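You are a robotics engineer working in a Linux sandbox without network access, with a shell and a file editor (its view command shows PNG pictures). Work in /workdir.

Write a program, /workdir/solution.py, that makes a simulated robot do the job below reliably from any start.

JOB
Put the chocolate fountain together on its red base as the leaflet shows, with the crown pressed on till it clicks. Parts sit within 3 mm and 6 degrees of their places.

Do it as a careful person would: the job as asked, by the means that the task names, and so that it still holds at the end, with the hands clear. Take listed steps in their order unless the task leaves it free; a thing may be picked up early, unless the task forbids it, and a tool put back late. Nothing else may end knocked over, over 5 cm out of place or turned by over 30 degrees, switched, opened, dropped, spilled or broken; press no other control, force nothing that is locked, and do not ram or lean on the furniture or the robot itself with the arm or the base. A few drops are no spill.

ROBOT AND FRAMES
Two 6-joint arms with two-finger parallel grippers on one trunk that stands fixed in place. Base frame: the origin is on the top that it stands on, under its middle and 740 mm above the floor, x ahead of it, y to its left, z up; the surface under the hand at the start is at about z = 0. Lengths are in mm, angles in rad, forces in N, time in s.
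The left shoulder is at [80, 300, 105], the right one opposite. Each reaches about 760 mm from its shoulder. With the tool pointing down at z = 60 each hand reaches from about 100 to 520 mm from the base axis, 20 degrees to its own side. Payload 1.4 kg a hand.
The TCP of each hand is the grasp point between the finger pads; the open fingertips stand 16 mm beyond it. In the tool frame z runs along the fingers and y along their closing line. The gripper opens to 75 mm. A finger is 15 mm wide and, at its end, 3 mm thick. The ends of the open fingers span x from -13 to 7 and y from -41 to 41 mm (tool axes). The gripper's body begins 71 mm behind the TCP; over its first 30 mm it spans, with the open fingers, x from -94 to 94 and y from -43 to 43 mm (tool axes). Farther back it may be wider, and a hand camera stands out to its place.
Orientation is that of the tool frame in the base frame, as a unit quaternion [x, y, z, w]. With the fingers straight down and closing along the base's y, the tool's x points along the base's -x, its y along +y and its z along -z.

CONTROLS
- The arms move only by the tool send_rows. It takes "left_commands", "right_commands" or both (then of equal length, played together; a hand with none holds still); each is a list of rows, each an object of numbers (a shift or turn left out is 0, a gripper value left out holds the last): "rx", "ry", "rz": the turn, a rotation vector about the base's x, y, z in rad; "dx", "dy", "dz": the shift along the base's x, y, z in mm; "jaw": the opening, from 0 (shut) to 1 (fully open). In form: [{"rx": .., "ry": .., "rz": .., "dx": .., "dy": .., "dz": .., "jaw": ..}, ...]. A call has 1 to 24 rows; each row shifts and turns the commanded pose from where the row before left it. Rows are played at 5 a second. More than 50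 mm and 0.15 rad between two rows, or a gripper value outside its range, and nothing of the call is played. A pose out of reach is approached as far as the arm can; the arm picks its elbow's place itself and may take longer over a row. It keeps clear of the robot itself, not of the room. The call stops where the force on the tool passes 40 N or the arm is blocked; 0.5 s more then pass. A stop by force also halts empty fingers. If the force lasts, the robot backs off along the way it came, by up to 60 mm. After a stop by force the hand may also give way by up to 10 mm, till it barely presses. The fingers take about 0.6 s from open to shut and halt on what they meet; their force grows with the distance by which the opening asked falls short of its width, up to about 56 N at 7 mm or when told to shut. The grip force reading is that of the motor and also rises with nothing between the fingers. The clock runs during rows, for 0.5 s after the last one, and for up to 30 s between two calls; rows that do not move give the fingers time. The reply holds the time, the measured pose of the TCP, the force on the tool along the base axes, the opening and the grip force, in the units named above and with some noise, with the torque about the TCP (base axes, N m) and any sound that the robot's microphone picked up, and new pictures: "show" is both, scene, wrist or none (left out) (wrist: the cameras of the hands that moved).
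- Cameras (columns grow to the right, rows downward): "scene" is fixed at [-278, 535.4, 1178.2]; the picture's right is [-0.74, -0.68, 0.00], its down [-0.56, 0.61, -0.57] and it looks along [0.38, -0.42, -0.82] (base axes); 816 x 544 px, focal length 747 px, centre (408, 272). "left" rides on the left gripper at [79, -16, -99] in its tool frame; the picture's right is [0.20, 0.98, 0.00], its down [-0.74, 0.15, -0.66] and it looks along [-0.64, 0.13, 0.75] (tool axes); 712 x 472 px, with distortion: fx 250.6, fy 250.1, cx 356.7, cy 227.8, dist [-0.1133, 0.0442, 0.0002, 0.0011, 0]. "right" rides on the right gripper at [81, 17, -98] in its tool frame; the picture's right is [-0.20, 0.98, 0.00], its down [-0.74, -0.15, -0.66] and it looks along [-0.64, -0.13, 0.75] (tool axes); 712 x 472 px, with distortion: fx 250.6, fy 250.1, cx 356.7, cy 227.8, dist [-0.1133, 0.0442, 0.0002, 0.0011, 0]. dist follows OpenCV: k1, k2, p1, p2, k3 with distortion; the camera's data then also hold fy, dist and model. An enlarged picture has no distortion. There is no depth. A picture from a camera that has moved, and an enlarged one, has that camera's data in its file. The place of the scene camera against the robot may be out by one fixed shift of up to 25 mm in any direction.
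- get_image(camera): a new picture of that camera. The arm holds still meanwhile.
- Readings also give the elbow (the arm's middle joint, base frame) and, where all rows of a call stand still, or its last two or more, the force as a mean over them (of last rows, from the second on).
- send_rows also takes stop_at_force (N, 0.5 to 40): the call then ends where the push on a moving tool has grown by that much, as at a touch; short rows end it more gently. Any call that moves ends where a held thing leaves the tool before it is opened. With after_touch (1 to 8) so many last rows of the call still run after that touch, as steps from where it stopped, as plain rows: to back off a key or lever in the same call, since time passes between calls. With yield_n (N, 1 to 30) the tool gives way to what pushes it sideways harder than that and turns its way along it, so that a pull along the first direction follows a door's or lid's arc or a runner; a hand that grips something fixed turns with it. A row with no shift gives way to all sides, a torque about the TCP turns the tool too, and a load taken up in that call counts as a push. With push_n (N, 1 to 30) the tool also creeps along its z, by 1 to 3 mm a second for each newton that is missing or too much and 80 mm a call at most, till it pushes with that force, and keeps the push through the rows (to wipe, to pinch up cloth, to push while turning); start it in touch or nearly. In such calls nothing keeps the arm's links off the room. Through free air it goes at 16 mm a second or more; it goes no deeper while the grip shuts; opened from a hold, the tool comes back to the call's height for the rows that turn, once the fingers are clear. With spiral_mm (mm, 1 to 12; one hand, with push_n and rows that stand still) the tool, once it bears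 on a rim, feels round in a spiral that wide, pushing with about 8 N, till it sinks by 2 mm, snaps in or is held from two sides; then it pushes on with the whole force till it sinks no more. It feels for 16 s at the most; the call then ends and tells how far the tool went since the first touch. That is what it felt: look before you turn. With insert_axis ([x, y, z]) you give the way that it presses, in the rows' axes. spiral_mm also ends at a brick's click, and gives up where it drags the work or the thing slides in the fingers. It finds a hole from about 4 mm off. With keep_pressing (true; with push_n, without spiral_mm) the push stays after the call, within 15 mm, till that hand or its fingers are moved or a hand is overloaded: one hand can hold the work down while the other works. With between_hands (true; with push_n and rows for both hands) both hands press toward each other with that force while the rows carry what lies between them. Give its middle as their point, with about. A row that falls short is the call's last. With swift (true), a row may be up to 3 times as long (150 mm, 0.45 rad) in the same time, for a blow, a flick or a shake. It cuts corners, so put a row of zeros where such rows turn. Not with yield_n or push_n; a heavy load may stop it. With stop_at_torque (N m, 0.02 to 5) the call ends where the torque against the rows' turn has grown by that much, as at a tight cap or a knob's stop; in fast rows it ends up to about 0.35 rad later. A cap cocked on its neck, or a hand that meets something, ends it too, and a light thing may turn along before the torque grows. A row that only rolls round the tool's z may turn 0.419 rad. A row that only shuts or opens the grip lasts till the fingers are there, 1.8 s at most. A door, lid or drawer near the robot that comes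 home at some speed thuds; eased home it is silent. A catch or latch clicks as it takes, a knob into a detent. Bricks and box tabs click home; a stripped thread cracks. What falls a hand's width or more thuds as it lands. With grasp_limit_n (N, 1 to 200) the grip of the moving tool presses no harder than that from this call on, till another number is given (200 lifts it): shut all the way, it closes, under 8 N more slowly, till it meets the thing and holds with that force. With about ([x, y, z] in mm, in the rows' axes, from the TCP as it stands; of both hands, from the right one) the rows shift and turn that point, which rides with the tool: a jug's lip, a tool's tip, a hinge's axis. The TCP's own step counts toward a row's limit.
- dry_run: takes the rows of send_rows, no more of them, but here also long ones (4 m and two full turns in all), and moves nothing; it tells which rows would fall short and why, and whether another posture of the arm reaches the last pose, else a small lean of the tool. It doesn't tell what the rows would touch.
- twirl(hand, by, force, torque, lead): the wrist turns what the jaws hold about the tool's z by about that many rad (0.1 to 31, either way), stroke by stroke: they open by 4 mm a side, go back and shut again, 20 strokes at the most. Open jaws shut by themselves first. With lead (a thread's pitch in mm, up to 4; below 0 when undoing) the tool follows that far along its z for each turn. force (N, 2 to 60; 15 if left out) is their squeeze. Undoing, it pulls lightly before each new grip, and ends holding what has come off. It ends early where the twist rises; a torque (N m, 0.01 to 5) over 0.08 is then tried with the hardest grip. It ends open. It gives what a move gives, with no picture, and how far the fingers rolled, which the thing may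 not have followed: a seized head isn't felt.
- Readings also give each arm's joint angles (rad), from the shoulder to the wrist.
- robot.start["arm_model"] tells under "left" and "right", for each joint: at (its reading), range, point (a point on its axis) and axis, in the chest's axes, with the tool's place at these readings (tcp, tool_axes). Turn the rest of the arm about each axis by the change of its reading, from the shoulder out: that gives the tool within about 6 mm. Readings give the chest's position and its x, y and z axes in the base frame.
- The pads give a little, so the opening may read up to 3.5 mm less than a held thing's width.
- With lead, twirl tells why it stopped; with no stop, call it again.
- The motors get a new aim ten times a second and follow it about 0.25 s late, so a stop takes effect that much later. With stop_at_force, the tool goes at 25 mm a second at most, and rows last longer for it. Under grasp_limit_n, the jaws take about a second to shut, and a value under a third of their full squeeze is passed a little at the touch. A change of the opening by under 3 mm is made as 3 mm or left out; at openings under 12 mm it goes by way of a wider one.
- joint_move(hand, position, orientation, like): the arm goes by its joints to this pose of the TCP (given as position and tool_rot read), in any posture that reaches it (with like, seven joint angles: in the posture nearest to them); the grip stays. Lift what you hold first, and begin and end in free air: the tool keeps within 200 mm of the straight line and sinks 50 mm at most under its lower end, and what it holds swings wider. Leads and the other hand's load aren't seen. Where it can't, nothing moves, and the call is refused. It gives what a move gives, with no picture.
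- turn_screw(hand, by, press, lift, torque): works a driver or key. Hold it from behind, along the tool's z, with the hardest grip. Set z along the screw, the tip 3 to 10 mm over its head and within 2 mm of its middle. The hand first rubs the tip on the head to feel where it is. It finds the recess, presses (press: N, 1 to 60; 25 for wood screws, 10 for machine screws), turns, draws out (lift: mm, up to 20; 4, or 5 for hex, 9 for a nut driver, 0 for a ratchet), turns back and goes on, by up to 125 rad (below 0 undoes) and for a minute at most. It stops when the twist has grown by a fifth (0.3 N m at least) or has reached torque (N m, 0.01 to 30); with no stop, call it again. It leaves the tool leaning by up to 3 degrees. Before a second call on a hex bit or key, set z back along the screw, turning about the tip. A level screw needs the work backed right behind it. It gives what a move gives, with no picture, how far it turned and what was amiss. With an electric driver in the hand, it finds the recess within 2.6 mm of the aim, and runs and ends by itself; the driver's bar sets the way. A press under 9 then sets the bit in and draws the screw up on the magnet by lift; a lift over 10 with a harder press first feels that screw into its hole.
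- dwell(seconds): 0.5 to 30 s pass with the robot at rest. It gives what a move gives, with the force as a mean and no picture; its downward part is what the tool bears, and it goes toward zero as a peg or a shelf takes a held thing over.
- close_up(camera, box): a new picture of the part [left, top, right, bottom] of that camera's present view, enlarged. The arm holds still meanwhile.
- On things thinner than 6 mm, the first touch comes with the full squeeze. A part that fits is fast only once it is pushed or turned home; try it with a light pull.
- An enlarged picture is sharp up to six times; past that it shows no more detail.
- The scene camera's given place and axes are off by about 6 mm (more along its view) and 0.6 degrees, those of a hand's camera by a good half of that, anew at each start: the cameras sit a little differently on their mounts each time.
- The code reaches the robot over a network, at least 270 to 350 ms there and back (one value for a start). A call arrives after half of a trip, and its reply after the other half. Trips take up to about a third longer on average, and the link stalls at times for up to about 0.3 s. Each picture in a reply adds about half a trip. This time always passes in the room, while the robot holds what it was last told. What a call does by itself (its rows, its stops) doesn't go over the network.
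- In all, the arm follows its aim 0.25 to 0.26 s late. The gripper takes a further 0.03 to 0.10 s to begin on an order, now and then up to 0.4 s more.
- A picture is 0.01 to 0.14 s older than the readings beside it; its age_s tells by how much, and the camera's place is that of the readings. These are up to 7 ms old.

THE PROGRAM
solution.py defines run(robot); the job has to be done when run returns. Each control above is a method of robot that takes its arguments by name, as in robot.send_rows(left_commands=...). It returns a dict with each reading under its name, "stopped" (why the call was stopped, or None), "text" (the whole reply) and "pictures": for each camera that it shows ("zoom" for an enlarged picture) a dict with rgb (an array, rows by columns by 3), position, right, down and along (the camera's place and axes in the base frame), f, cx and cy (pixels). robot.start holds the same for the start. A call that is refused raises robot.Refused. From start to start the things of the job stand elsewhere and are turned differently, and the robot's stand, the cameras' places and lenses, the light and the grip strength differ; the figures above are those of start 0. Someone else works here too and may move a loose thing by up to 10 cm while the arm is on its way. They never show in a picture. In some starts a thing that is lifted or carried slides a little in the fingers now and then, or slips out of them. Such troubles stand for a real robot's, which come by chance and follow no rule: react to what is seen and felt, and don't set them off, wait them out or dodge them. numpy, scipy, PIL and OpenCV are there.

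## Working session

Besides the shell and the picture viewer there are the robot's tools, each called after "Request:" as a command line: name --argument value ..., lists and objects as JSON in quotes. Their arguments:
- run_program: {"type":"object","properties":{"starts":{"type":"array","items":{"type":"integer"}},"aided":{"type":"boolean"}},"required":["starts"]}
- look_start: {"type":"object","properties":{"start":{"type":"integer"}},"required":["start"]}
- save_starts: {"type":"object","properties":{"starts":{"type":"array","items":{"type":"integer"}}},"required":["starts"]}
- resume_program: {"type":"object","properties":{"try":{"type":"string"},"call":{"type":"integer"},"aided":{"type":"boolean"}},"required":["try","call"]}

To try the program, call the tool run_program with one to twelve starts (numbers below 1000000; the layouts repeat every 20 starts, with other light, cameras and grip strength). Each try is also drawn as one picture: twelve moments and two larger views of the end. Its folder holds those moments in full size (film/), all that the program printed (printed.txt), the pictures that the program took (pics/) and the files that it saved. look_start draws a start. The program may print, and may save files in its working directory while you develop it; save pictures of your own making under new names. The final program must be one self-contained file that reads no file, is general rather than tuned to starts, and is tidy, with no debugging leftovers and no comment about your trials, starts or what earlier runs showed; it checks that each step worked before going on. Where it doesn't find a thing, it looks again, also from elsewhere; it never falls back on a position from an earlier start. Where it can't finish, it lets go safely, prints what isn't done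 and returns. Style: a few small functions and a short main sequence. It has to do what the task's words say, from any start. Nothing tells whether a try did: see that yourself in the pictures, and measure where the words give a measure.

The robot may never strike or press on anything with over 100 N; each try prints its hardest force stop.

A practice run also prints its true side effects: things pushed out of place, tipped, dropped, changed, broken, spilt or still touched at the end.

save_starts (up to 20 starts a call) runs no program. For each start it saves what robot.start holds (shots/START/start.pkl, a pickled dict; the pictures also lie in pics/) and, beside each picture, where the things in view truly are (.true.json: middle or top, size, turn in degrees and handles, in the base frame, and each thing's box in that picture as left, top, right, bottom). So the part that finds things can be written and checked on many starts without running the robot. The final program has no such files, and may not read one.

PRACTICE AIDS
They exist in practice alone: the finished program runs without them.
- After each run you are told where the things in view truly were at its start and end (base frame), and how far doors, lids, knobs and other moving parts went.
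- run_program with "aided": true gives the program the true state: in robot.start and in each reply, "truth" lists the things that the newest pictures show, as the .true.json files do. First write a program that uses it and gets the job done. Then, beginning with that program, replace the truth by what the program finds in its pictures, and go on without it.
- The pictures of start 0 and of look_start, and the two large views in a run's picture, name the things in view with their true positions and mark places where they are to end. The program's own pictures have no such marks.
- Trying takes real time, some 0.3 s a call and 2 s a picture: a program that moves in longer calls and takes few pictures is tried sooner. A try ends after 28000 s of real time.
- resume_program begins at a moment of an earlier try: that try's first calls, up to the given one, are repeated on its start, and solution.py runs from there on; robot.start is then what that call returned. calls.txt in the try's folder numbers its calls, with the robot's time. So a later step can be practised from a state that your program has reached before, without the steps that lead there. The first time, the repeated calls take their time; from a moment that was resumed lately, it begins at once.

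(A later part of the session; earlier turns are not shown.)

```bash
cd /workdir/dev; cat p5_plan.py
```

```text
# ---------------------------------------------------------------- planning

Grasp = namedtuple("Grasp", "arm dip take_yaw give_yaw")
FINGERTIP = np.array([6.5, 0.0, 16.0])
# The gripper's body, its camera, and the camera's line of sight to the fingertips.
HAND_BALLS = np.array([[-42, 0, -125, 42], [-42, 0, -165, 45], [88, 0, -108, 30], [55, 0, -110, 20], [20, 0, -110, 20], [42, 0, -50, 0]]
                      + [[x, y, -82, 23] for x in (-8, -42, -76) for y in (-42, 0, 42)], float)
FINGER_BALLS = np.array([[1, 2, 10, 8], [-5, 4, -8, 13], [-12, 8, -30, 19], [-42, 8, -42, 17], [-8, 13, -52, 17],
                         [-70, 13, -58, 15]], float)


def balls(arm, poses, q, opening):
    """The load, hand and arm as balls for each pose: centres, radii, and how many come before the arm's."""
    fingers = FINGER_BALLS + [0, opening / 2, 0, 0]
    load = [[*point, 3] for point in moved(arm.load.pose, arm.load.shape.skin())] if arm.load else np.zeros((0, 4))
    hand = np.vstack([load, HAND_BALLS, fingers, fingers * [1, -1, 1, 1]])
    joints = arm.chain.forward(q)[1] + arm.shift
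    links = [joints[:, k] + t * (joints[:, k + 1] - joints[:, k]) for k in (1, 2) for t in np.linspace(0.2, 1, 5)]
    centres = np.concatenate([moved(poses, hand[:, :3]), np.stack(links + [joints[:, 4]], 1)], 1)
    return centres, np.r_[hand[:, 3], [40] * 11], len(hand)


def from_drum(P, centre, radius, top):
    """Signed distance from an upright cylinder that reaches down to the table."""
    out, up = np.linalg.norm(P[..., :2] - centre[:2], axis=-1) - radius, P[..., 2] - top
    return np.where((out > 0) & (up > 0), np.hypot(out, up), np.maximum(out, up))


def clearance(world, arm, poses, opening, ignore=(), axes=3):
    """For each tool pose: the gap to everything else, and the room that the arm has left.

    With axes=2 the other arm is kept clear of at any height."""
    q, room = arm.postures(poses)
    P, radii, count = balls(arm, poses, q, opening)
    gaps = [from_drum(P, np.zeros(2), 45, 900), np.maximum(LEAFLET_FOOT + 0.35 * P[..., 2] - P[..., 0], P[..., 2] - 270),
            np.where(np.arange(len(radii)) < count, from_drum(P, arm.chain.foot, 55, 140), 99)]
    for part in world.known():
        if not part.holder and part not in ignore:
            gaps += [from_drum(P, part.pose[:3, 3], r, part.pose[2, 3] + z) for r, z in part.shape.drums]
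    other = world.other(arm)
    if other not in ignore:
        centres, sizes, _ = balls(other, other.hand[None], other.q[None] + other.offsets, other.opening)
        gaps.append([(cdist(some[:, :axes], centres[0, :, :axes]) - sizes - 10).min(1) for some in P])
    return (np.min(gaps, 0) - radii).min(1), room


def polar(arm, T):
    """A pose as its bearing from the arm's foot and the pose with that bearing taken out."""
    bearing = np.arctan2(*(T[:3, 3] - arm.chain.foot)[1::-1])
    return bearing, inv(frame(turn(bearing * UP), arm.chain.foot)) @ T


def swing(arm, bearing, local):
    return frame(turn(np.multiply.outer(bearing, UP)), arm.chain.foot) @ local


def waypoint(arm, end, reach, height):
    """A route's end lifted and brought within a range of reach, its fingers raised toward the level if the arm needs that."""
    place = frame(end[:3, :3], [np.clip(end[0, 3], *reach), 0, max(end[2, 3], height)])
    options = nudged(place, np.outer(np.arange(0, 36, 5) * DEG, np.r_[0, 0, 0, -end[:3, 1]]))
    own, *room = arm.postures(swing(arm, 0.0, np.concatenate([end[None], options])))[1]
    return options[np.minimum(room, min(own - 0.005, 0.08)).argmax()]


def routes(arm, A, B):
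    """Ways from pose A to pose B, the plainest first: lift, draw in, swing round, reach out, lower."""
    (a, first), (b, last) = polar(arm, A), polar(arm, B)
    reaches = {(0, 999): 0, (0, 300): 140, (270, 320): 150, (0, 235): 155}
    for reach, height in sorted(product(reaches, (0, 170, 230, 275, 310, 345)), key=lambda way: reaches[way[0]] + way[1]):
        lift = min(height, 265 if reach[0] else 999)
        keys = [(a, first), (a, waypoint(arm, first, (0, 999), lift)), (a, waypoint(arm, first, reach, height)),
                (b, waypoint(arm, last, reach, height)), (b, waypoint(arm, last, (0, 999), lift)), (b, last)]
        way = []
        for (p, P), (q, Q) in zip(keys, keys[1:]):
            length = np.linalg.norm(twist_between(P, Q) * np.repeat([1, 150], 3)) + 350 * abs(q - p)
            count = int(np.ceil(length / 22 - 0.01))
            way += [*swing(arm, np.linspace(p, q, count + 1)[1:], line(P, Q, count))] if count else []
        yield np.array(way or [B])


def travel(world, arm, goal):
    """Move the hand, with its load, to a pose by the plainest way that keeps clear."""
    ends = clearance(world, arm, np.array([arm.hand, goal]), arm.opening)
    best, chosen = -18, None
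    for way in routes(arm, arm.hand, goal):
        gap, room = clearance(world, arm, way, arm.opening)
        gone = np.linalg.norm(way[:, None, :3, 3] - [arm.hand[:3, 3], goal[:3, 3]], axis=2)
        needed = np.minimum(25, (ends[0] - 2 + 0.1 * gone).min(1))
        score = min((gap - needed).min(), 300 * (room.min() - min(0.02, ends[1].min() - 0.01)))
        if score > best and arm.reaches(way):
            best, chosen = score, way
        if best >= 0:
            break
    if chosen is None:
        raise Trouble(f"the {arm.side} arm has no clear way")
    stopped = arm.follow(chosen, pace=20 if arm.load else 30)
    if stopped and np.linalg.norm((goal - arm.hand)[:3, 3]) > 25:
        raise Trouble(f"the {arm.side} arm did not get there: {stopped}")


def outlook(arm, bearing, reach, height, dip):
    """A pose that faces away from the arm's foot; the bearing, in degrees, counts toward the other arm."""
    bearing = -bearing * DEG * np.sign(arm.chain.foot[1])
    return swing(arm, bearing, frame(hold(0.0, dip * DEG), [reach, 0, height]))


def park(world, arm):
    goal = outlook(arm, -35, 220, 290, 45)
    if np.linalg.norm((goal - arm.hand)[:3, 3]) > 30:
        travel(world, arm, goal)


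def side_views(world, arm, target, across):
    """A few poses from which the hand's camera sees the target, as nearly as may be square to the direction across."""
    options = np.array(list(product((-1, 1), range(-45, 46, 15), (215, 255, 300, 350), range(-30, 31, 15), (36, 46))))
    side, askew, far, aside, dip = options.T
    bearing = across + (90 * side + askew) * DEG
    R = hold(bearing + aside * DEG, dip * DEG)
    eyes = np.column_stack([target[0] - far * np.cos(bearing), target[1] - far * np.sin(bearing),
                            150 + 0.55 * target[2] + 0 * far])
    poses = frame(R, eyes - R @ arm.mount[:3, 3])
    gap, room = clearance(world, arm, poses, 75, axes=2)
    room = np.minimum(np.minimum(gap, 250 * room), 25)
    score = 3 * room - 0.4 * np.abs(askew) - 0.1 * far - 0.25 * np.abs(aside) - 0.3 * dip
    usable = room > 12
    for _ in range(3):
        if usable.any():
            best = np.where(usable, score, -np.inf).argmax()
            usable &= np.linalg.norm(eyes - eyes[best], axis=1) > 50
            yield poses[best]


def gripping(job, foot, yaw, dip):
    """The tool pose that grips the job's part where that stands upright on the point foot."""
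    R = hold(yaw, dip)
    ahead = np.stack([np.cos(yaw), np.sin(yaw), 0 * yaw], -1)
    return frame(R, foot + job.grip * UP + 2.5 * ahead - R @ FINGERTIP)


def backed(T, back, up):
    """A tool pose drawn back on the level and lifted."""
    return frame(T[..., :3, :3], T[..., :3, 3] + up * UP - back * np.cross(T[..., :3, 1], UP))


def best_yaw(world, arm, job, dip, foot, offsets, ignore, shunned):
    """How good the best direction is from which to hold a part at a point, with the hand also backed off, and which.

    Postures in which the hand lies far from where it is read count as bad: the robot takes them for blocked."""
    aside = np.arange(-60, 61, 10) * DEG
    yaws = np.arctan2(*(foot - arm.chain.foot)[1::-1]) + aside
    poses = np.concatenate([backed(gripping(job, foot, yaws, dip), *offset) for offset in offsets])
    gap, room = clearance(world, arm, poses, job.opening, [*ignore, world.other(arm)])
    room = np.minimum(gap, 200 * room + 3).reshape(len(offsets), -1).min(0)
    astray = np.linalg.norm((arm.as_read(poses) - poses)[:, :3, 3], axis=1).reshape(len(offsets), -1).max(0)
    distrust = np.minimum(sum(1.5 + 3 * np.exp(-((yaws - yaw) / 0.25) ** 2) for yaw in shunned), 12)
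    score = np.where(room < -4, -np.inf, np.interp(room, [-4, 14, 25], [-4, 14, 18]))
    score -= 6 * np.abs(aside) + distrust + 2 * np.maximum(astray - 43, 0)
    return score.max(), yaws[score.argmax()]


def choose_grasp(world, job, tried):
    """The arm, the dip and the directions for taking and placing a part that leave the most room and differ from those tried."""
    plans, carrier, stack = [], job.carrier.pose[:3, 3], world.stack()
    beside = stack if job.part.carrier else [job.part]
    for arm, (rank, dip) in product(world.arms, enumerate(np.array(job.dips) * DEG)):
        own = [grasp for grasp in tried if grasp.arm is arm]
        take = best_yaw(world, arm, job, dip, job.part.pose[:3, 3], [(0, 0), job.standoff, (0, 60)], beside,
                        [grasp.take_yaw for grasp in own])
        give = best_yaw(world, arm, job, dip, carrier + job.seat * UP, [(0, 0), (60, 0), (0, job.hover - job.seat)], stack,
                        [grasp.give_yaw for grasp in own])
        span = sum(np.linalg.norm((p - arm.chain.foot)[:2]) for p in (carrier, job.part.pose[:3, 3]))
        grasp = Grasp(arm, dip, take[1], take[1] if job.part.carrier else give[1])
        plans.append((min(take[0], give[0]) - 3 * rank - span / 50, grasp))
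    score, grasp = max(plans, key=lambda plan: plan[0])
    if score == -np.inf:
        raise Trouble(f"no room to take the {job.part.name}")
    return grasp
```

```bash
cd /workdir/dev; cat p6_job.py
```

```text
# ---------------------------------------------------------------- the job

# grip: height of the fingertips above the part's foot. standoff: (back, up) from where the hand comes in.
# hover, seat: heights of the foot on the carrier before lowering and at home.
# gates: where each narrow fit begins, as the foot's height on the carrier and the entering edge's on the part.
Job = namedtuple("Job", "part carrier grip width opening dips standoff hover gates seat")
FROM_ABOVE, FROM_BEHIND = (20, 75), (75, 10)
# Offsets (forward, aside) from the axis at which an entry is tried in turn.
ENTRIES = [(-0.2, 0), (-0.2, 0), (-1, 0), (0.5, 0), (-0.3, 0.7), (-0.3, -0.7), (-1.6, 0), (0, 0),
           (-1, 0.9), (-1, -0.9), (1.1, 0), (0.4, 0.8), (0.4, -0.8), (-0.5, 0)]
# Bearing, reach, height and dip from which a hand looks over the table.
OUTLOOKS = [(0, 185, 220, 69), (45, 185, 220, 69), (45, 220, 265, 56), (0, 220, 265, 56), (-35, 185, 220, 69),
            (-35, 220, 265, 56), (22, 250, 245, 66), (70, 200, 245, 62), (-60, 200, 245, 62), (20, 300, 280, 56)]


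def leaflet():
    """The base, and the steps of the leaflet in their order."""
    base, tower = Part("base", BASE, floor=0.0), Part("tower", TOWER)
    return base, [
        Job(Part("basin", BASIN), base, 6, 33.4, 62, (42, 39), FROM_ABOVE, 135, [(90, 0)], 70),
        Job(Part("auger", AUGER), base, 78, 23, 52, (36, 31), FROM_BEHIND, 138, [(108, 0)], 90),
        Job(tower, base, 80, 32, 62, (29, 25, 20), FROM_BEHIND, 280, [(179, 65), (89.5, 0)], 74),
        Job(Part("large tier", LARGE), tower, 27, 41, 70, (33,), FROM_ABOVE, 218, [(172, 18)], 47),
        Job(Part("first sleeve", SLEEVE), tower, 19, 41, 66, (37,), FROM_ABOVE, 218, [(190, 0)], 81),
        Job(Part("middle tier", MIDDLE), tower, 26, 41, 70, (37, 34), FROM_ABOVE, 218, [(172, 18)], 93),
        Job(Part("second sleeve", SLEEVE), tower, 16, 41, 66, (41, 38), FROM_ABOVE, 218, [(190, 0)], 127),
        Job(Part("small tier", SMALL), tower, 26, 41, 70, (37, 34), FROM_ABOVE, 218, [(172, 18)], 139),
        Job(Part("crown", CROWN), tower, 21, 54, 75, (52, 47, 42, 37), FROM_ABOVE, 218, [(190, 0)], 175)]


def wake(world):
    """Lift both hands above the parts, and find from its own fingers where each camera sits."""
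    for arm in world.arms:
        arm.follow(line(arm.hand, frame(hold(0.0, 45 * DEG), arm.hand[:3, 3] + [10, 0, 170])))
    for arm in world.arms:
        for bearing in (0, -20, 20, -40):
            travel(world, arm, outlook(arm, bearing, 220, 265, 56))
            fingers = Fingers(arm.opening).outline(None, 10)[0]
            if world.measure(arm, world.picture(arm, moved(arm.hand, fingers)), None):
                break


def outlooks(world):
    """Take the free hands from one outlook to the next, and give the picture from each."""
    for some, arm in product((OUTLOOKS[:2], OUTLOOKS[2:5], OUTLOOKS[5:]), world.arms):
        for where in some if not arm.load else []:
            with suppress(Trouble):
                park(world, world.other(arm))
                travel(world, arm, outlook(arm, *where))
            yield arm, world.picture(arm)


def survey(world):
    """Look round until every part's place is known, or no outlook is left."""
    for arm, view in outlooks(world) if world.missing() else []:
        world.forget_absent(arm, view, world.observe(arm, view))
        world.discover(arm, view)
        if not world.missing():
            return


def span(part, low, high, radius=None):
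    """Points round a stretch of a part's axis, in the base frame."""
    radius = radius or part.shape.radius
    return moved(part.place, np.array([[radius * np.cos(a), radius * np.sin(a), z]
                                       for z in (low, high) for a in np.arange(8) * np.pi / 4]))


def sight(world, arm, part, points=None):
    """Measure in a new picture; the part is sought a little wider if it isn't where expected. True if it is seen."""
    view = world.picture(arm, points)
    seen = world.observe(arm, view)
    if points is None:
        world.forget_absent(arm, view, [part, *seen])
    sigma = spread(6, 8, 5, part.shape.loose_yaw) if part.holder or part.carrier else spread(10, 1, 0.5)
    return part in seen or world.seek(arm, view, part, sigma)


def sees_stack(world, arm, view):
    fits = world.observe(arm, view)
    return sum(fits[part].support for part in world.stack() if part in fits) > 30 or world.find_stack(arm, view)


def take(world, job, grasp):
    """Close in on a part, looking at each stage, and grip it."""
    part, arm = job.part, grasp.arm

    def stage(share):
        return backed(gripping(job, part.pose[:3, 3], grasp.take_yaw, grasp.dip), *(share * np.array(job.standoff)))

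    def give_up(why):
        arm.jaws(job.opening)
        arm.follow(line(arm.hand, retreat))
        raise Trouble(why)

    park(world, world.other(arm))
    arm.jaws(job.opening)
    travel(world, arm, stage(1))
    for share in (1, 0.4, 0):
        arm.settle(stage(share), FINGERTIP, 4 if share else 1.5, tries=3)
        world.shake(part, spread(1.5, 0.1, 0.1, 0.1))
        retreat = stage(1)
        if not sight(world, arm, part, None if share == 1 else span(part, 0, job.grip + 30)):
            world.forget(part)
            give_up(f"the {part.name} is not where it was")
    arm.settle(stage(0), FINGERTIP, 0.8)
    if np.linalg.norm(arm.miss(stage(0), FINGERTIP)[:3]) > 5:
        give_up(f"the hand does not get to the {part.name}")
    arm.jaws(0)
    if abs(arm.opening - job.width) > 7:
        give_up(f"the fingers missed the {part.name}")
    part.origin = part.origin if part.carrier else part.pose
    world.put(part, inv(arm.hand) @ part.pose, spread(1.5, 1, 1.5, part.shape.loose_yaw / 3), holder=arm)
    arm.load, arm.least_opening = part, arm.opening - 6


def check_hold(world, job):
    """See how the part sits in the fingers."""
    part = job.part
    world.shake(part, spread(0.7, 2, 1.5, part.shape.loose_yaw / 10))
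    if not any(sight(world, part.holder, part, points) for points in (span(part, 0, job.grip + 25), None)):
        raise Trouble(f"the {part.name} is not seen in the fingers")


class Fitting:
    """Brings a held part down its carrier's axis, while the other hand's camera watches from the side."""

    def __init__(self, world, job, arm, dip, yaw):
        self.world, self.job, self.arm, self.yaw, self.axes = world, job, arm, yaw, hold(yaw, dip)
        self.ahead = np.cross(self.axes[:, 1], UP)
        self.eyes, self.free, self.bias, self.lead = [arm], [self.push], np.zeros(3), 0.0

    def pose(self, height):
        """The tool pose that has the part's foot at that height on the axis."""
        held, carrier = self.job.part.pose, self.job.carrier.pose
        R = turn(np.cross(self.axes @ held[:3, 2], carrier[:3, 2])) @ self.axes
        return frame(R, raised(carrier, height)[:3, 3] + self.bias - R @ held[:3, 3])

    @property
    def point(self):
        """The middle of the edge that enters next, in the tool frame."""
        return raised(self.job.part.pose, self.lead)[:3, 3]

    @property
    def height(self):
        return (inv(self.job.carrier.pose) @ self.job.part.place)[2, 3]

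    @property
    def near_axis(self):
        return np.linalg.norm((inv(self.job.carrier.pose) @ self.job.part.place)[:2, 3]) < 15

    @property
    def miss(self):
        return self.arm.miss(self.pose(self.height), self.point)

    @property
    def push(self):
        """The force read in the direction in which a blocked part pushes the hand: up, and back along the fingers."""
        return self.arm.force @ unit(UP - 0.5 * self.ahead)

    def approach(self):
        """Lift the part and carry it over its carrier, anew if the fountain turns out to have been moved."""
        world, job, arm = self.world, self.job, self.arm
        arm.shove(np.r_[40 * UP, 0, 0, 0], pace=4)
        check_hold(world, job)
        for _ in range(3):
            expected = world.base.pose
            park(world, world.other(arm))
            travel(world, arm, self.pose(job.hover))
            world.shake(world.base, spread(1.5, 0.1, 0.1))
            world.shake(job.carrier, spread(0.1, 0.1, 0.3 * (job.carrier is not world.base)))
            check_hold(world, job)
            if not self.watch():
                any(sees_stack(world, *look) for look in outlooks(world))
            elif np.linalg.norm((world.base.pose - expected)[:3, 3]) < 20:
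                return
        raise Trouble("the fountain is not to be seen")

    def watch(self):
        """Bring the other hand to where its camera sees the joint from the side. Tells whether the fountain is seen."""
        world, watcher = self.world, self.world.other(self.arm)
        self.eyes = [self.arm]
        watcher.jaws(75)
        for place in side_views(world, watcher, raised(self.job.carrier.pose, self.job.gates[-1][0])[:3, 3], self.yaw):
            with suppress(Trouble):
                travel(world, watcher, place)
                self.eyes.append(watcher)
                break
        return any(sees_stack(world, eye, world.picture(eye)) for eye in self.eyes[::-1])

    def look(self):
        """Measure the part against its carrier. Returns how far that shifted it sideways."""
        world, job, height, before = self.world, self.job, self.height, self.miss
        world.shake(job.part, spread(0.5, 1, 0.8, job.part.shape.loose_yaw / 10))
        points = np.vstack([span(job.part, 0, min(job.part.shape.height, 110)), span(job.carrier, height - 55, height, 25)])
        if not any([sight(world, eye, job.part, points) for eye in self.eyes]):
            check_hold(world, job)
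        return np.linalg.norm((self.miss - before)[:2])

    def align(self, height):
        """Hold the part at a height, and correct by sight till it is on the axis."""
        for _ in range(3):
            self.arm.settle(self.pose(height), self.point, 1.2, tries=3)
            if self.look() < 1.1:
                break
        self.arm.settle(self.pose(height), self.point, 0.6, tries=6)

    def step(self, down, slack):
        """Command a step down the axis, steering out what the hand is off by more than slack."""
        height, miss = self.height, self.miss
        steer = miss * [0.5, 0.5, 0, 0.3, 0.3, 0.3]
        steer[:2] *= max(0, 1 - slack / (np.linalg.norm(miss[:2]) + 1e-6))
        onward = self.arm.miss(self.pose(height - down), self.point) - miss
        return self.arm.shove(onward + steer, self.point, max(abs(down) / 2.5, 1.7))

    def lower(self, end, step, slack, limit=9):
        """Go down step by step to a height (True), or till the part lags behind or pushes back (False)."""
        owed = 0.0
        for _ in range(60):
            height = self.height
            if height < end + 0.8:
                return True
            down = np.clip(height - end, 1.6, step)
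            if self.step(down, slack):
                break
            gained = height - self.height
            if self.height > self.job.gates[0][0] - 1 or gained > 8:
                self.free.append(self.push)
            owed = 0 if gained > 0.5 * down else owed + down - gained
            if owed > 6 or self.push - np.median(self.free[-5:]) > limit * (1 if gained < 0.7 * down else 1.6):
                break
        return False

    def thread(self, gate, lead):
        """Get the part's next edge past the start of a narrow fit, trying round about if sight is not enough.

        A blocked wrist gives way forward, so on the base, which stands firm, the tries begin behind the axis."""
        arm, self.lead = self.arm, lead
        self.lower(gate + 7, 12, 0.3)
        for forward, aside in ENTRIES:
            forward -= 0.7 * (self.job.carrier is self.world.base)
            self.bias = forward * self.ahead + aside * np.cross(UP, self.ahead)
            self.align(gate + 5)
            start = arm.aim
            through = self.lower(gate + 0.5, 2.2, 0.2) and self.lower(gate - 4, 1.6, 0.2, 5)
            self.bias = np.zeros(3)
            if through and self.lower(gate - 9, 2.5, 0.3, 7):
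                self.look()
                if self.height < gate - 5 and np.linalg.norm(self.miss[3:]) < 5 * DEG:
                    return
            arm.shove(twist_between(arm.aim, start) + np.r_[6 * UP, 0, 0, 0], pace=3)
        raise Trouble(f"the {self.job.part.name} does not go on")

    def sink(self):
        """Lower the threaded part to its seat; where it binds, ease off and straighten it."""
        seat = self.job.seat
        for _ in range(4):
            if self.lower(seat + 8, 10, 0.6) and self.lower(seat, 3, 0.6, 6) or self.height < seat + 3:
                return
            self.arm.shove(np.r_[6 * UP, 0, 0, 0])
            self.look()
            self.arm.settle(self.pose(self.height), self.point, 0.8, tries=3)

    def centre(self):
        """Take the push off the seated part, which has bent the wrist forward, and bring it back onto the axis."""
        self.arm.settle(self.pose(max(self.height, self.job.seat) + 1), self.point, 0.6, tries=4)

    def press(self):
        """Push the part straight down, harder and harder, until it clicks; then ease the push off."""
        arm, touch, force = self.arm, self.pose(self.height), 0.0

        def add(newtons):
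            miss = arm.miss(touch, self.point) + arm.giving(-UNSEEN_FLEX * force * UP, self.point)
            twist = arm.giving(-newtons * UP, self.point) + miss * [0.7, 0.7, 0, 0.5, 0.5, 0.5]
            return None if arm.shove(twist, self.point, 3) else force + newtons

        while force is not None and force < 35 and not self.job.part.clicked and np.linalg.norm(arm.force) < 34:
            force = add(2.5)
        while force:
            force = add(-min(force, 5))

    def withdraw(self):
        """Raise the part along the axis till it is free of its carrier."""
        self.bias = np.zeros(3)
        for _ in range(30):
            if not self.near_axis or self.height > self.job.hover - 10 or self.step(-10, 0.6):
                break


def put_on(fitting):
    """Thread the held part on and bring it to its seat."""
    job = fitting.job
    if fitting.near_axis:
        fitting.watch()
    else:
        fitting.approach()
    fitting.look()
    fitting.arm.settle(fitting.pose(fitting.height), fitting.point, 1.5, tries=2)
    for gate, lead in job.gates:
        if fitting.height > gate - 5:
            fitting.thread(gate, lead)
    fitting.sink()
    if job.part.shape is CROWN:
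        fitting.press()
    else:
        fitting.centre()


def let_go(job, arm, way):
    """Open the fingers and draw the hand back and up."""
    arm.load = None
    arm.jaws(job.opening)
    arm.follow(line(arm.hand, backed(arm.hand, *way)), pace=10)


def leave(fitting):
    """Let go, and see where on its carrier the part has come to rest, if it has."""
    world, job, part = fitting.world, fitting.job, fitting.job.part
    heights = [job.seat, fitting.height][:1 + (fitting.height > job.seat + 8)] if fitting.near_axis else []
    axes = upright(part.place, 0)[:3, :3]
    let_go(job, fitting.arm, (50, 14) if heights and part.shape is not BASIN else job.standoff)
    for height in heights:
        seat = frame(axes, raised(job.carrier.pose, height)[:3, 3])
        world.put(part, seat, spread(0.5, 3, 1.2, part.shape.loose_yaw / 2), carrier=job.carrier)
        if any([sight(world, eye, part, span(part, -25, min(part.shape.height, 120))) for eye in fitting.eyes[::-1]]):
            return
    world.forget(part)


def put_back(fitting, grasp):
    """Set the held part down where it was taken from or, with no way there, on whatever is under it."""
    world, job, part, arm = fitting.world, fitting.job, fitting.job.part, fitting.arm
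    spot = Part("spot", part.shape, pose=upright(part.origin, part.origin[2, 3]))
    down = Fitting(world, job._replace(carrier=spot, gates=[(8, 0)]), arm, grasp.dip, grasp.take_yaw)
    try:
        fitting.withdraw()
        park(world, world.other(arm))
        travel(world, arm, down.pose(40))
        arm.settle(down.pose(30), down.point, 1.5)
    except Trouble:
        spot.pose, down.axes = upright(part.place, part.floor), arm.hand[:3, :3]
    if down.lower(8, 10, 0.6):
        down.lower(0, 2.5, 0.6, 5)
    world.put(part, upright(part.place, spot.pose[2, 3]), spread(3, 1, 0.2, part.shape.loose_yaw))
    let_go(job, arm, job.standoff)


def seated(job):
    part = job.part
    if part.carrier is None:
        return False
    sits = inv(job.carrier.pose) @ part.pose
    snapped = part.clicked or part.shape is not CROWN
    return snapped and abs(sits[2, 3] - job.seat) < 2.5 and np.linalg.norm(sits[:2, 3]) < 3 and sits[2, 2] > np.cos(5 * DEG)


def attempt(world, job, tried):
    """Take a part and put it on. Whatever happens, the hand is empty afterwards."""
    survey(world)
    for part in (world.base, job.part):
        if part.pose is None:
            raise Trouble(f"the {part.name} is not to be found")
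    grasp = choose_grasp(world, job, tried)
    tried.append(grasp)
    take(world, job, grasp)
    fitting = Fitting(world, job, grasp.arm, grasp.dip, grasp.give_yaw)
    try:
        put_on(fitting)
    except Slipped as trouble:
        print(trouble)
    except Trouble:
        put_back(fitting, grasp)
        raise
    leave(fitting)


def assemble(world, job):
    """Do one step of the leaflet, going on from wherever a mishap leaves the part. Tells whether it is done."""
    tried = []
    for _ in range(6):
        try:
            attempt(world, job, tried)
        except Trouble as trouble:
            print(trouble)
            if job.part.holder:
                let_go(job, job.part.holder, job.standoff)
                world.forget(job.part)
        if seated(job):
            for part in world.stack():
                part.covered |= part.shape is AUGER and job.part.shape is TOWER
            return True
    return False


def run(robot):
    base, jobs = leaflet()
    world = World(robot, [base] + [job.part for job in jobs])
    try:
        wake(world)
        for job in jobs:
            if not assemble(world, job):
                break
        for arm in world.arms:
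            park(world, arm)
    except (Trouble, robot.Refused) as trouble:
        print(trouble)
    undone = [job.part.name for job in jobs if not seated(job)]
    print("Not in place: " + ", ".join(undone) if undone else "The fountain is put together.")
```

```bash
cd /workdir/dev; cat harness.py wrapper.py brief.sh t_blk.py show.py; ls ../runs/019_start406 ../runs/019_start406/pics | head -60
```

```text
"""dev wrapper: logs calls, fits and snapshots"""
import sys, pickle, time, traceback, os, copy
sys.path.insert(0,'/workdir/dev')
import numpy as np
import sol as S
np.set_printoptions(precision=1,suppress=True,linewidth=220)
LOG=open('log.txt','w'); REC=[]; CALLS=[]; ST=dict(call=0,pic=0,t=0.0)
def say(*a): print(f"[{ST['call']}]",*a,file=LOG,flush=True)
class Spy:
    def __init__(s,r): s._r=r; s.start=r.start; s.Refused=r.Refused
    def __getattr__(s,n):
        f=getattr(s._r,n)
        def g(**k):
            ST['call']+=1; r=f(**k); ST['pic']+=len(r.get('pictures') or {})
            CALLS.append((ST['call'],n,k,{a:b for a,b in r.items() if a!='pictures'}))
            if ST['call']==1: say(list(r))
            if r.get('stopped'): say('STOPPED',r['stopped'])
            for l in r.get('text','').split('\n'):
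                if any(w in l.lower() for w in ('out of reach','sound','click','thud','heard','slip','left the')): say('TEXT',l)
            return r
        return g
    def __getstate__(s): return {}
    def __setstate__(s,d): s.__dict__['_r']=None
def desc(f): return 'None' if not f or not f.quality else f'q{f.quality:.2f} n{f.support:.0f} t{f.tint:.2f} s{f.surprise:.0f} sh{f.share:.2f}'
def wrap(o,n,before=None,after=None):
    f=getattr(o,n)
    def g(*a,**k):
        c=before(*a,**k) if before else None
        r=f(*a,**k)
        if after: after(r,c,*a,**k)
        return r
    setattr(o,n,g)
def sc(t): return np.asarray(t)*[1,1,1,57.3,57.3,57.3]
def b_fit(W,arm,view,part):
    T,_,cov=W.expect(arm,part); return dict(pic=ST['pic'],call=ST['call'],name=part.name if part else 'fingers',shape=part.shape if part else S.Fingers(arm.opening),T0=T,cov=cov,others=W.blockers(arm,part),cam=arm.camera,held=bool(part and part.holder),side=arm.side,q=arm.q,mount=arm.mount)
def a_fit(f,c,W,arm,view,part):
    c['fit']=f; REC.append(c)
    if f and f.quality:
        d=S.twist_between(c['T0'],f.pose); R=arm.camera[:3,:3]; h=S.unit(R[:,2]*[1,1,0]); B=np.array([h,np.cross(S.UP,h),S.UP])@R
        say(f"    fit p{ST['pic']} {arm.side[0]} {c['name']}{'*' if c['held'] else ''} {desc(f)} {'ok' if f.good() else 'BAD'} d",sc(np.r_[B@d[:3],B@d[3:]]),'sd',np.sqrt(np.diag(B@c['cov'][:3,:3]@B.T)),'at',(arm.camera@f.pose)[:3,3])
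wrap(S.World,'fit',b_fit,a_fit)
TR=dict(t=None)
def truth_of(part):
    t=None
    for c in CALLS[::-1][:1]: t=c[3].get('truth')
    if not t: return ''
    key=[k for k in ('base','basin','auger','large','middle','small','sleeve','crown','tower') if k in part.name][0]
    c=[x for x in t if key in x['name'] and 'tray' not in x['name']]
    if not c: return ''
    x=min(c,key=lambda x:np.linalg.norm(np.array(x['centre'])-part.place[:3,3]))
    return f"{key} {x['centre']} z{x['foot_top_z'][0]:.0f} t{x['tilt']}"
def rel(F):
    T=S.inv(F.job.carrier.pose)@F.job.part.place; p=S.inv(F.job.carrier.pose)@F.arm.hand@np.append(F.point,1)
    B=(S.turn(-F.yaw*S.UP)@F.job.carrier.pose[:3,:3])[:2,:2]; H=S.turn(-F.yaw*S.UP)
    l=S.twist_between(F.arm.aim,F.arm.reading)
    return f"h {T[2,3]:.1f} off {B@p[:2]} tilt {B@T[:2,2]*57.3} lag {H@l[:3]} F {H@F.arm.force}"
wrap(S.Fitting,'lower',None,lambda r,c,F,*a:say('  lowered',a,r,rel(F)))
wrap(S.Fitting,'align',None,lambda r,c,F,*a:say('  aligned',a,F.bias if F.bias.any() else '',rel(F)))
wrap(S.Fitting,'look',lambda F:rel(F).split(' lag')[0],lambda r,c,F:say('  look',c,'->',rel(F).split(' lag')[0],truth_of(F.job.part),truth_of(F.job.carrier)))
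wrap(S.Arm,'giving',lambda a,f,p:say('     giving',f[2],'F',a.force) if abs(f[2]) in (2.5,5) else None)
wrap(S.Fitting,'step',None,lambda r,c,F,*a:say('     step',rel(F)))
wrap(S.Fitting,'press',None,lambda r,c,F,*a:say('  PRESS',r,rel(F)))
def a_side(r,c,W,arm,target,across):
    if r is None: say('  NO side view'); return
    e=(r@arm.mount)[:3,3]; d=target-e; say('  side view',arm.side,e,'far %.0f angle %.0f'%(np.hypot(*d[:2]),(np.arctan2(d[1],d[0])-across)*57.3))
_sv=S.side_views
def side_views(W,arm,target,across):
    n=0
    for r in _sv(W,arm,target,across): n+=1; a_side(r,None,W,arm,target,across); yield r
    say('  NO side view',n)
S.side_views=side_views
wrap(S.Arm,'reaches',None,lambda r,c,arm,poses: None if r else say('PRINT dry run refuses',arm.side,poses[-1][:3,3],CALLS[-1][3]['text'][:200].split('(',1)[-1]))
wrap(S.Arm,'jaws',None,lambda r,c,arm,*a,**k: say('  jaws',arm.side,a,'->',arm.opening,CALLS[-1][3].get(arm.side+'_grip_force')))
wrap(S,'choose_grasp',None,lambda r,c,W,job,*a: say('plan',job.part.name,r[0].side,np.array(r[1:])*57.3,job.part.pose[:3,3]))
wrap(S,'travel',None,lambda r,c,W,arm,goal,*a: say('  travelled',arm.side,goal[:3,3],'miss',(arm.hand-goal)[:3,3]))
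def a_letgo(r,c,F):
    job=F.job
    if job.part.pose is None: say('LEFT',job.part.name,'lost'); return
    T=S.inv(job.carrier.pose)@job.part.pose; say('LEFT',job.part.name,S.seated(job),'rel',T[:3,3],'tilt',T[:2,2]*57.3,'world',job.part.pose[:3,3],job.part.pose[:2,2]*57.3)
wrap(S,'leave',None,a_letgo)
wrap(S.Fitting,'watch',None,lambda r,c,F:None if r else say('PRINT watch failed'))
wrap(S,'take',None,lambda r,c,W,job,g: say('TAKE',job.part.name,g.arm.opening,job.part.pose[:3,3],job.part.place[:2,2]*57.3))
wrap(S,'check_hold',None,lambda r,c,W,job: say(' HOLD',job.part.holder.opening,job.part.pose[:3,3],job.part.place[:3,3],job.part.place[:2,2]*57.3))
wrap(S,'put_back',lambda *a:say('PUTBACK'))
wrap(S.World,'forget',lambda W,p:say('FORGET',p.name,p.place[:3,3] if p.pose is not None else None))
wrap(S.World,'find_stack',None,lambda r,c,W,*a:say('FINDSTACK',r,W.base.pose[:3,3]))
wrap(S.World,'confirm',lambda W,*a:W.missing(),lambda r,c,W,*a:[say('FOUND',p.name,p.pose[:3,3]) for p in c if p.pose is not None])
KEYS=('basin','auger','large','middle','small','sleeve','crown','tower')
def mark(tag,F):
    t=CALLS[-1][3].get('truth')
    if not t or F.job.carrier.name=='spot': return
    base=[x for x in t if x['name'].endswith(' base')]
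    if base: ST['base']=np.array(base[0]['centre'])
    if 'base' not in ST: return
    H=S.turn(-F.yaw*S.UP); out={}
    for x in t:
        if 'tray' in x['name']: continue
        d=np.array(x['centre'])-ST['base']
        for k in KEYS:
            if k in x['name'] and np.hypot(*d[:2])<15: out[k+('1' if k=='sleeve' and d[2]<120 else '')]=(*(H@d)[:2].round(1).tolist(),x['tilt'])
    say('MARK',repr((tag,F.job.part.name,F.arm.side,round(F.yaw*57.3),out)))
wrap(S.Fitting,'sink',lambda F:mark('threaded',F),lambda r,c,F:mark('sunk',F))
wrap(S.Fitting,'lower',None,lambda r,c,F,end,*a:mark('near',F) if end==F.job.seat+8 and a[0]==10 else None)
for n in ('centre','press'):
    if hasattr(S.Fitting,n): wrap(S.Fitting,n,None,lambda r,c,F:(mark('centred',F),say('  centred',rel(F))))
wrap(S,'leave',None,lambda r,c,F:mark('left',F))
def loud(*a): say('PRINT',*a); print(f"[{ST['call']}]",*a)
S.print=loud
def snap(tag,*objs):
    pickle.dump((ST['call'],objs),open(f'snap_{tag}.pkl','wb')); say('SNAP',tag)
def b_assemble(W,job): snap(W.parts.index(job.part),W,ST['jobs'])
wrap(S,'assemble',b_assemble)
def a_leaflet(r,c): ST['jobs']=r[1]
wrap(S,'leaflet',None,a_leaflet)
SHAPES={n:getattr(S,n) for n in 'BASE BASIN AUGER TOWER SLEEVE CROWN LARGE MIDDLE SMALL'.split()}
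def restore(path,robot):
    call,objs=pickle.load(open(path,'rb')); W=objs[0]; W.robot=robot
    for a in W.arms: a.robot=robot
    base,jobs=S.leaflet()
    W.base=W.parts[0]
    for p in W.parts: p.__dict__.setdefault('clicked',False); p.__dict__.setdefault('origin',None)
    for p,n in zip(W.parts,[base]+[j.part for j in jobs]): p.shape=n.shape
    jobs=[j._replace(part=W.parts[k+1],carrier=W.parts[0] if j.carrier is base else W.parts[3]) for k,j in enumerate(jobs)]
    ST['jobs']=jobs; ST['call']=call
    return W,jobs,objs[2:]
def go(robot,main=None):
    t=time.time(); c=time.process_time()
    try: (main or S.run)(Spy(robot))
    except Exception as e:
        say(traceback.format_exc()); print('FAILED',repr(e)[:200])
    finally:
        pickle.dump((REC,CALLS),open('rec.pkl','wb')); print('real',round(time.time()-t),'cpu',round(time.process_time()-c),'pics',ST['pic'])
import sys; sys.path.insert(0,'/workdir/dev')
import harness
def run(robot): harness.go(robot)
#!/bin/bash
# brief.sh RUNDIR : short story of a run
awk '/aligned/{n++} /^\[[0-9]+\] (LEFT)/{print $0, "entries", n; n=0; next} /^\[[0-9]+\] +(FORGET|PRINT|PUTBACK|STOPPED|TEXT|FINDSTACK|NO side|plan|PRESS)/{print} /FOUND/{if(f)print} /plan/{f=1} /Traceback|Error/{print}' $1/log.txt | cut -c1-${2:-150}
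import pickle, numpy as np, sys, os
os.chdir('/tmp'); sys.path.insert(0,'/workdir/dev')
import harness; from harness import S
from scipy.spatial.distance import cdist
def state(run,snap,call):
    W,jobs,_=harness.restore(f'/workdir/runs/{run}/snap_{snap}.pkl',None)
    R,C=pickle.load(open(f'/workdir/runs/{run}/rec.pkl','rb'))
    for c in C:
        if c[0]<=call and 'left_position' in c[3]:
            for a in W.arms: a.read(c[3])
    return W,jobs,C
if __name__=='__main__':
  for run,snap,call in (('015_start115',1,38),('015_start106',5,416)):
    W,jobs,C=state(run,snap,call)
    a=W.arms[1]; o=W.arms[0]
    P,r,n=S.balls(a,a.reading[None],a.q[None],75); P=P[0]; Q,s,_=S.balls(o,o.reading[None],o.q[None],75)
    g=np.linalg.norm(P[:,:2],axis=1)-r; print(run,'mast axis gap',g.min(),g.argmin(),n,P[g.argmin()],'other',(cdist(P,Q[0])-r[:,None]-s).min(), 'limits',a.chain.limits.T.round(2))
    print(a.chain.forward(a.q)[1])
    rows=[c for c in C if c[0]==call][0][2]['right_commands']; print(np.array([[r[k] for k in ('dx','dy','dz','rx','ry','rz')] for r in rows[:10]])*[1,1,1,57,57,57])
from tools import *
import sol as S, cam0
def recs(run): return pickle.load(open(f'{run}/rec.pkl','rb'))
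def picfiles(run):
    f=sorted((f[:-4] for f in glob.glob(f'{run}/pics/*.png') if '/000_' not in f),key=lambda f:int(f.split('/')[-1].split('_')[0]))
    n=sum(c[1] in ('get_image','close_up') for c in recs(run)[1]); return f[len(f)-n:]
def show(run,pics,out='/workdir/pics/dbg.png',cols=3,scale=0.85,only=None):
    R,_=recs(run); files=picfiles(run); ims=[]; off=max([r['pic'] for r in R]+[0])-len(files) if False else 0
    for p in pics:
        v=S.View(cam0.load(files[p-1])); im=np.ascontiguousarray(v.rgb[:,:,::-1]).copy()
        for r in R:
            if r['pic']==p and (not only or only in r['name']):
                f=r['fit']; ok=f and f.quality
                overlay(S,v,[(r['shape'],f.pose if ok else r['T0'],r['others'])],1,(255,255,0) if ok and f.good() else (0,0,255),im)
        cv2.putText(im,str(p),(5,460),0,0.8,(0,255,255),2); ims.append(im)
    mont(ims,out,cols,scale)
if __name__=='__main__':
    a=sys.argv; show(glob.glob('/workdir/runs/'+a[1]+'*')[0],[int(x) for x in a[2].split(',')],cols=int(a[3]) if len(a)>3 else 3,scale=float(a[4]) if len(a)>4 else 0.8)
../runs/019_start406:
calls.txt
film
film.png
log.txt
pics
printed.txt
rec.pkl
snap_1.pkl
snap_2.pkl
snap_3.pkl
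snap_4.pkl
snap_5.pkl
snap_6.pkl
snap_7.pkl
snap_8.pkl
snap_9.pkl
solution.py

../runs/019_start406/pics:
000_left.json
000_left.png
000_right.json
000_right.png
000_scene.json
000_scene.png
006_zoom.json
006_zoom.png
010_zoom.json
010_zoom.png
016_left.json
016_left.png
017_zoom.json
017_zoom.png
019_zoom.json
019_zoom.png
020_zoom.json
020_zoom.png
024_left.json
024_left.png
025_zoom.json
025_zoom.png
032_right.json
032_right.png
033_zoom.json
033_zoom.png
035_zoom.json
035_zoom.png
036_zoom.json
036_zoom.png
037_zoom.json
037_zoom.png
038_zoom.json
038_zoom.png
042_right.json
042_right.png
043_zoom.json
043_zoom.png
053_left.json
053_left.png
```

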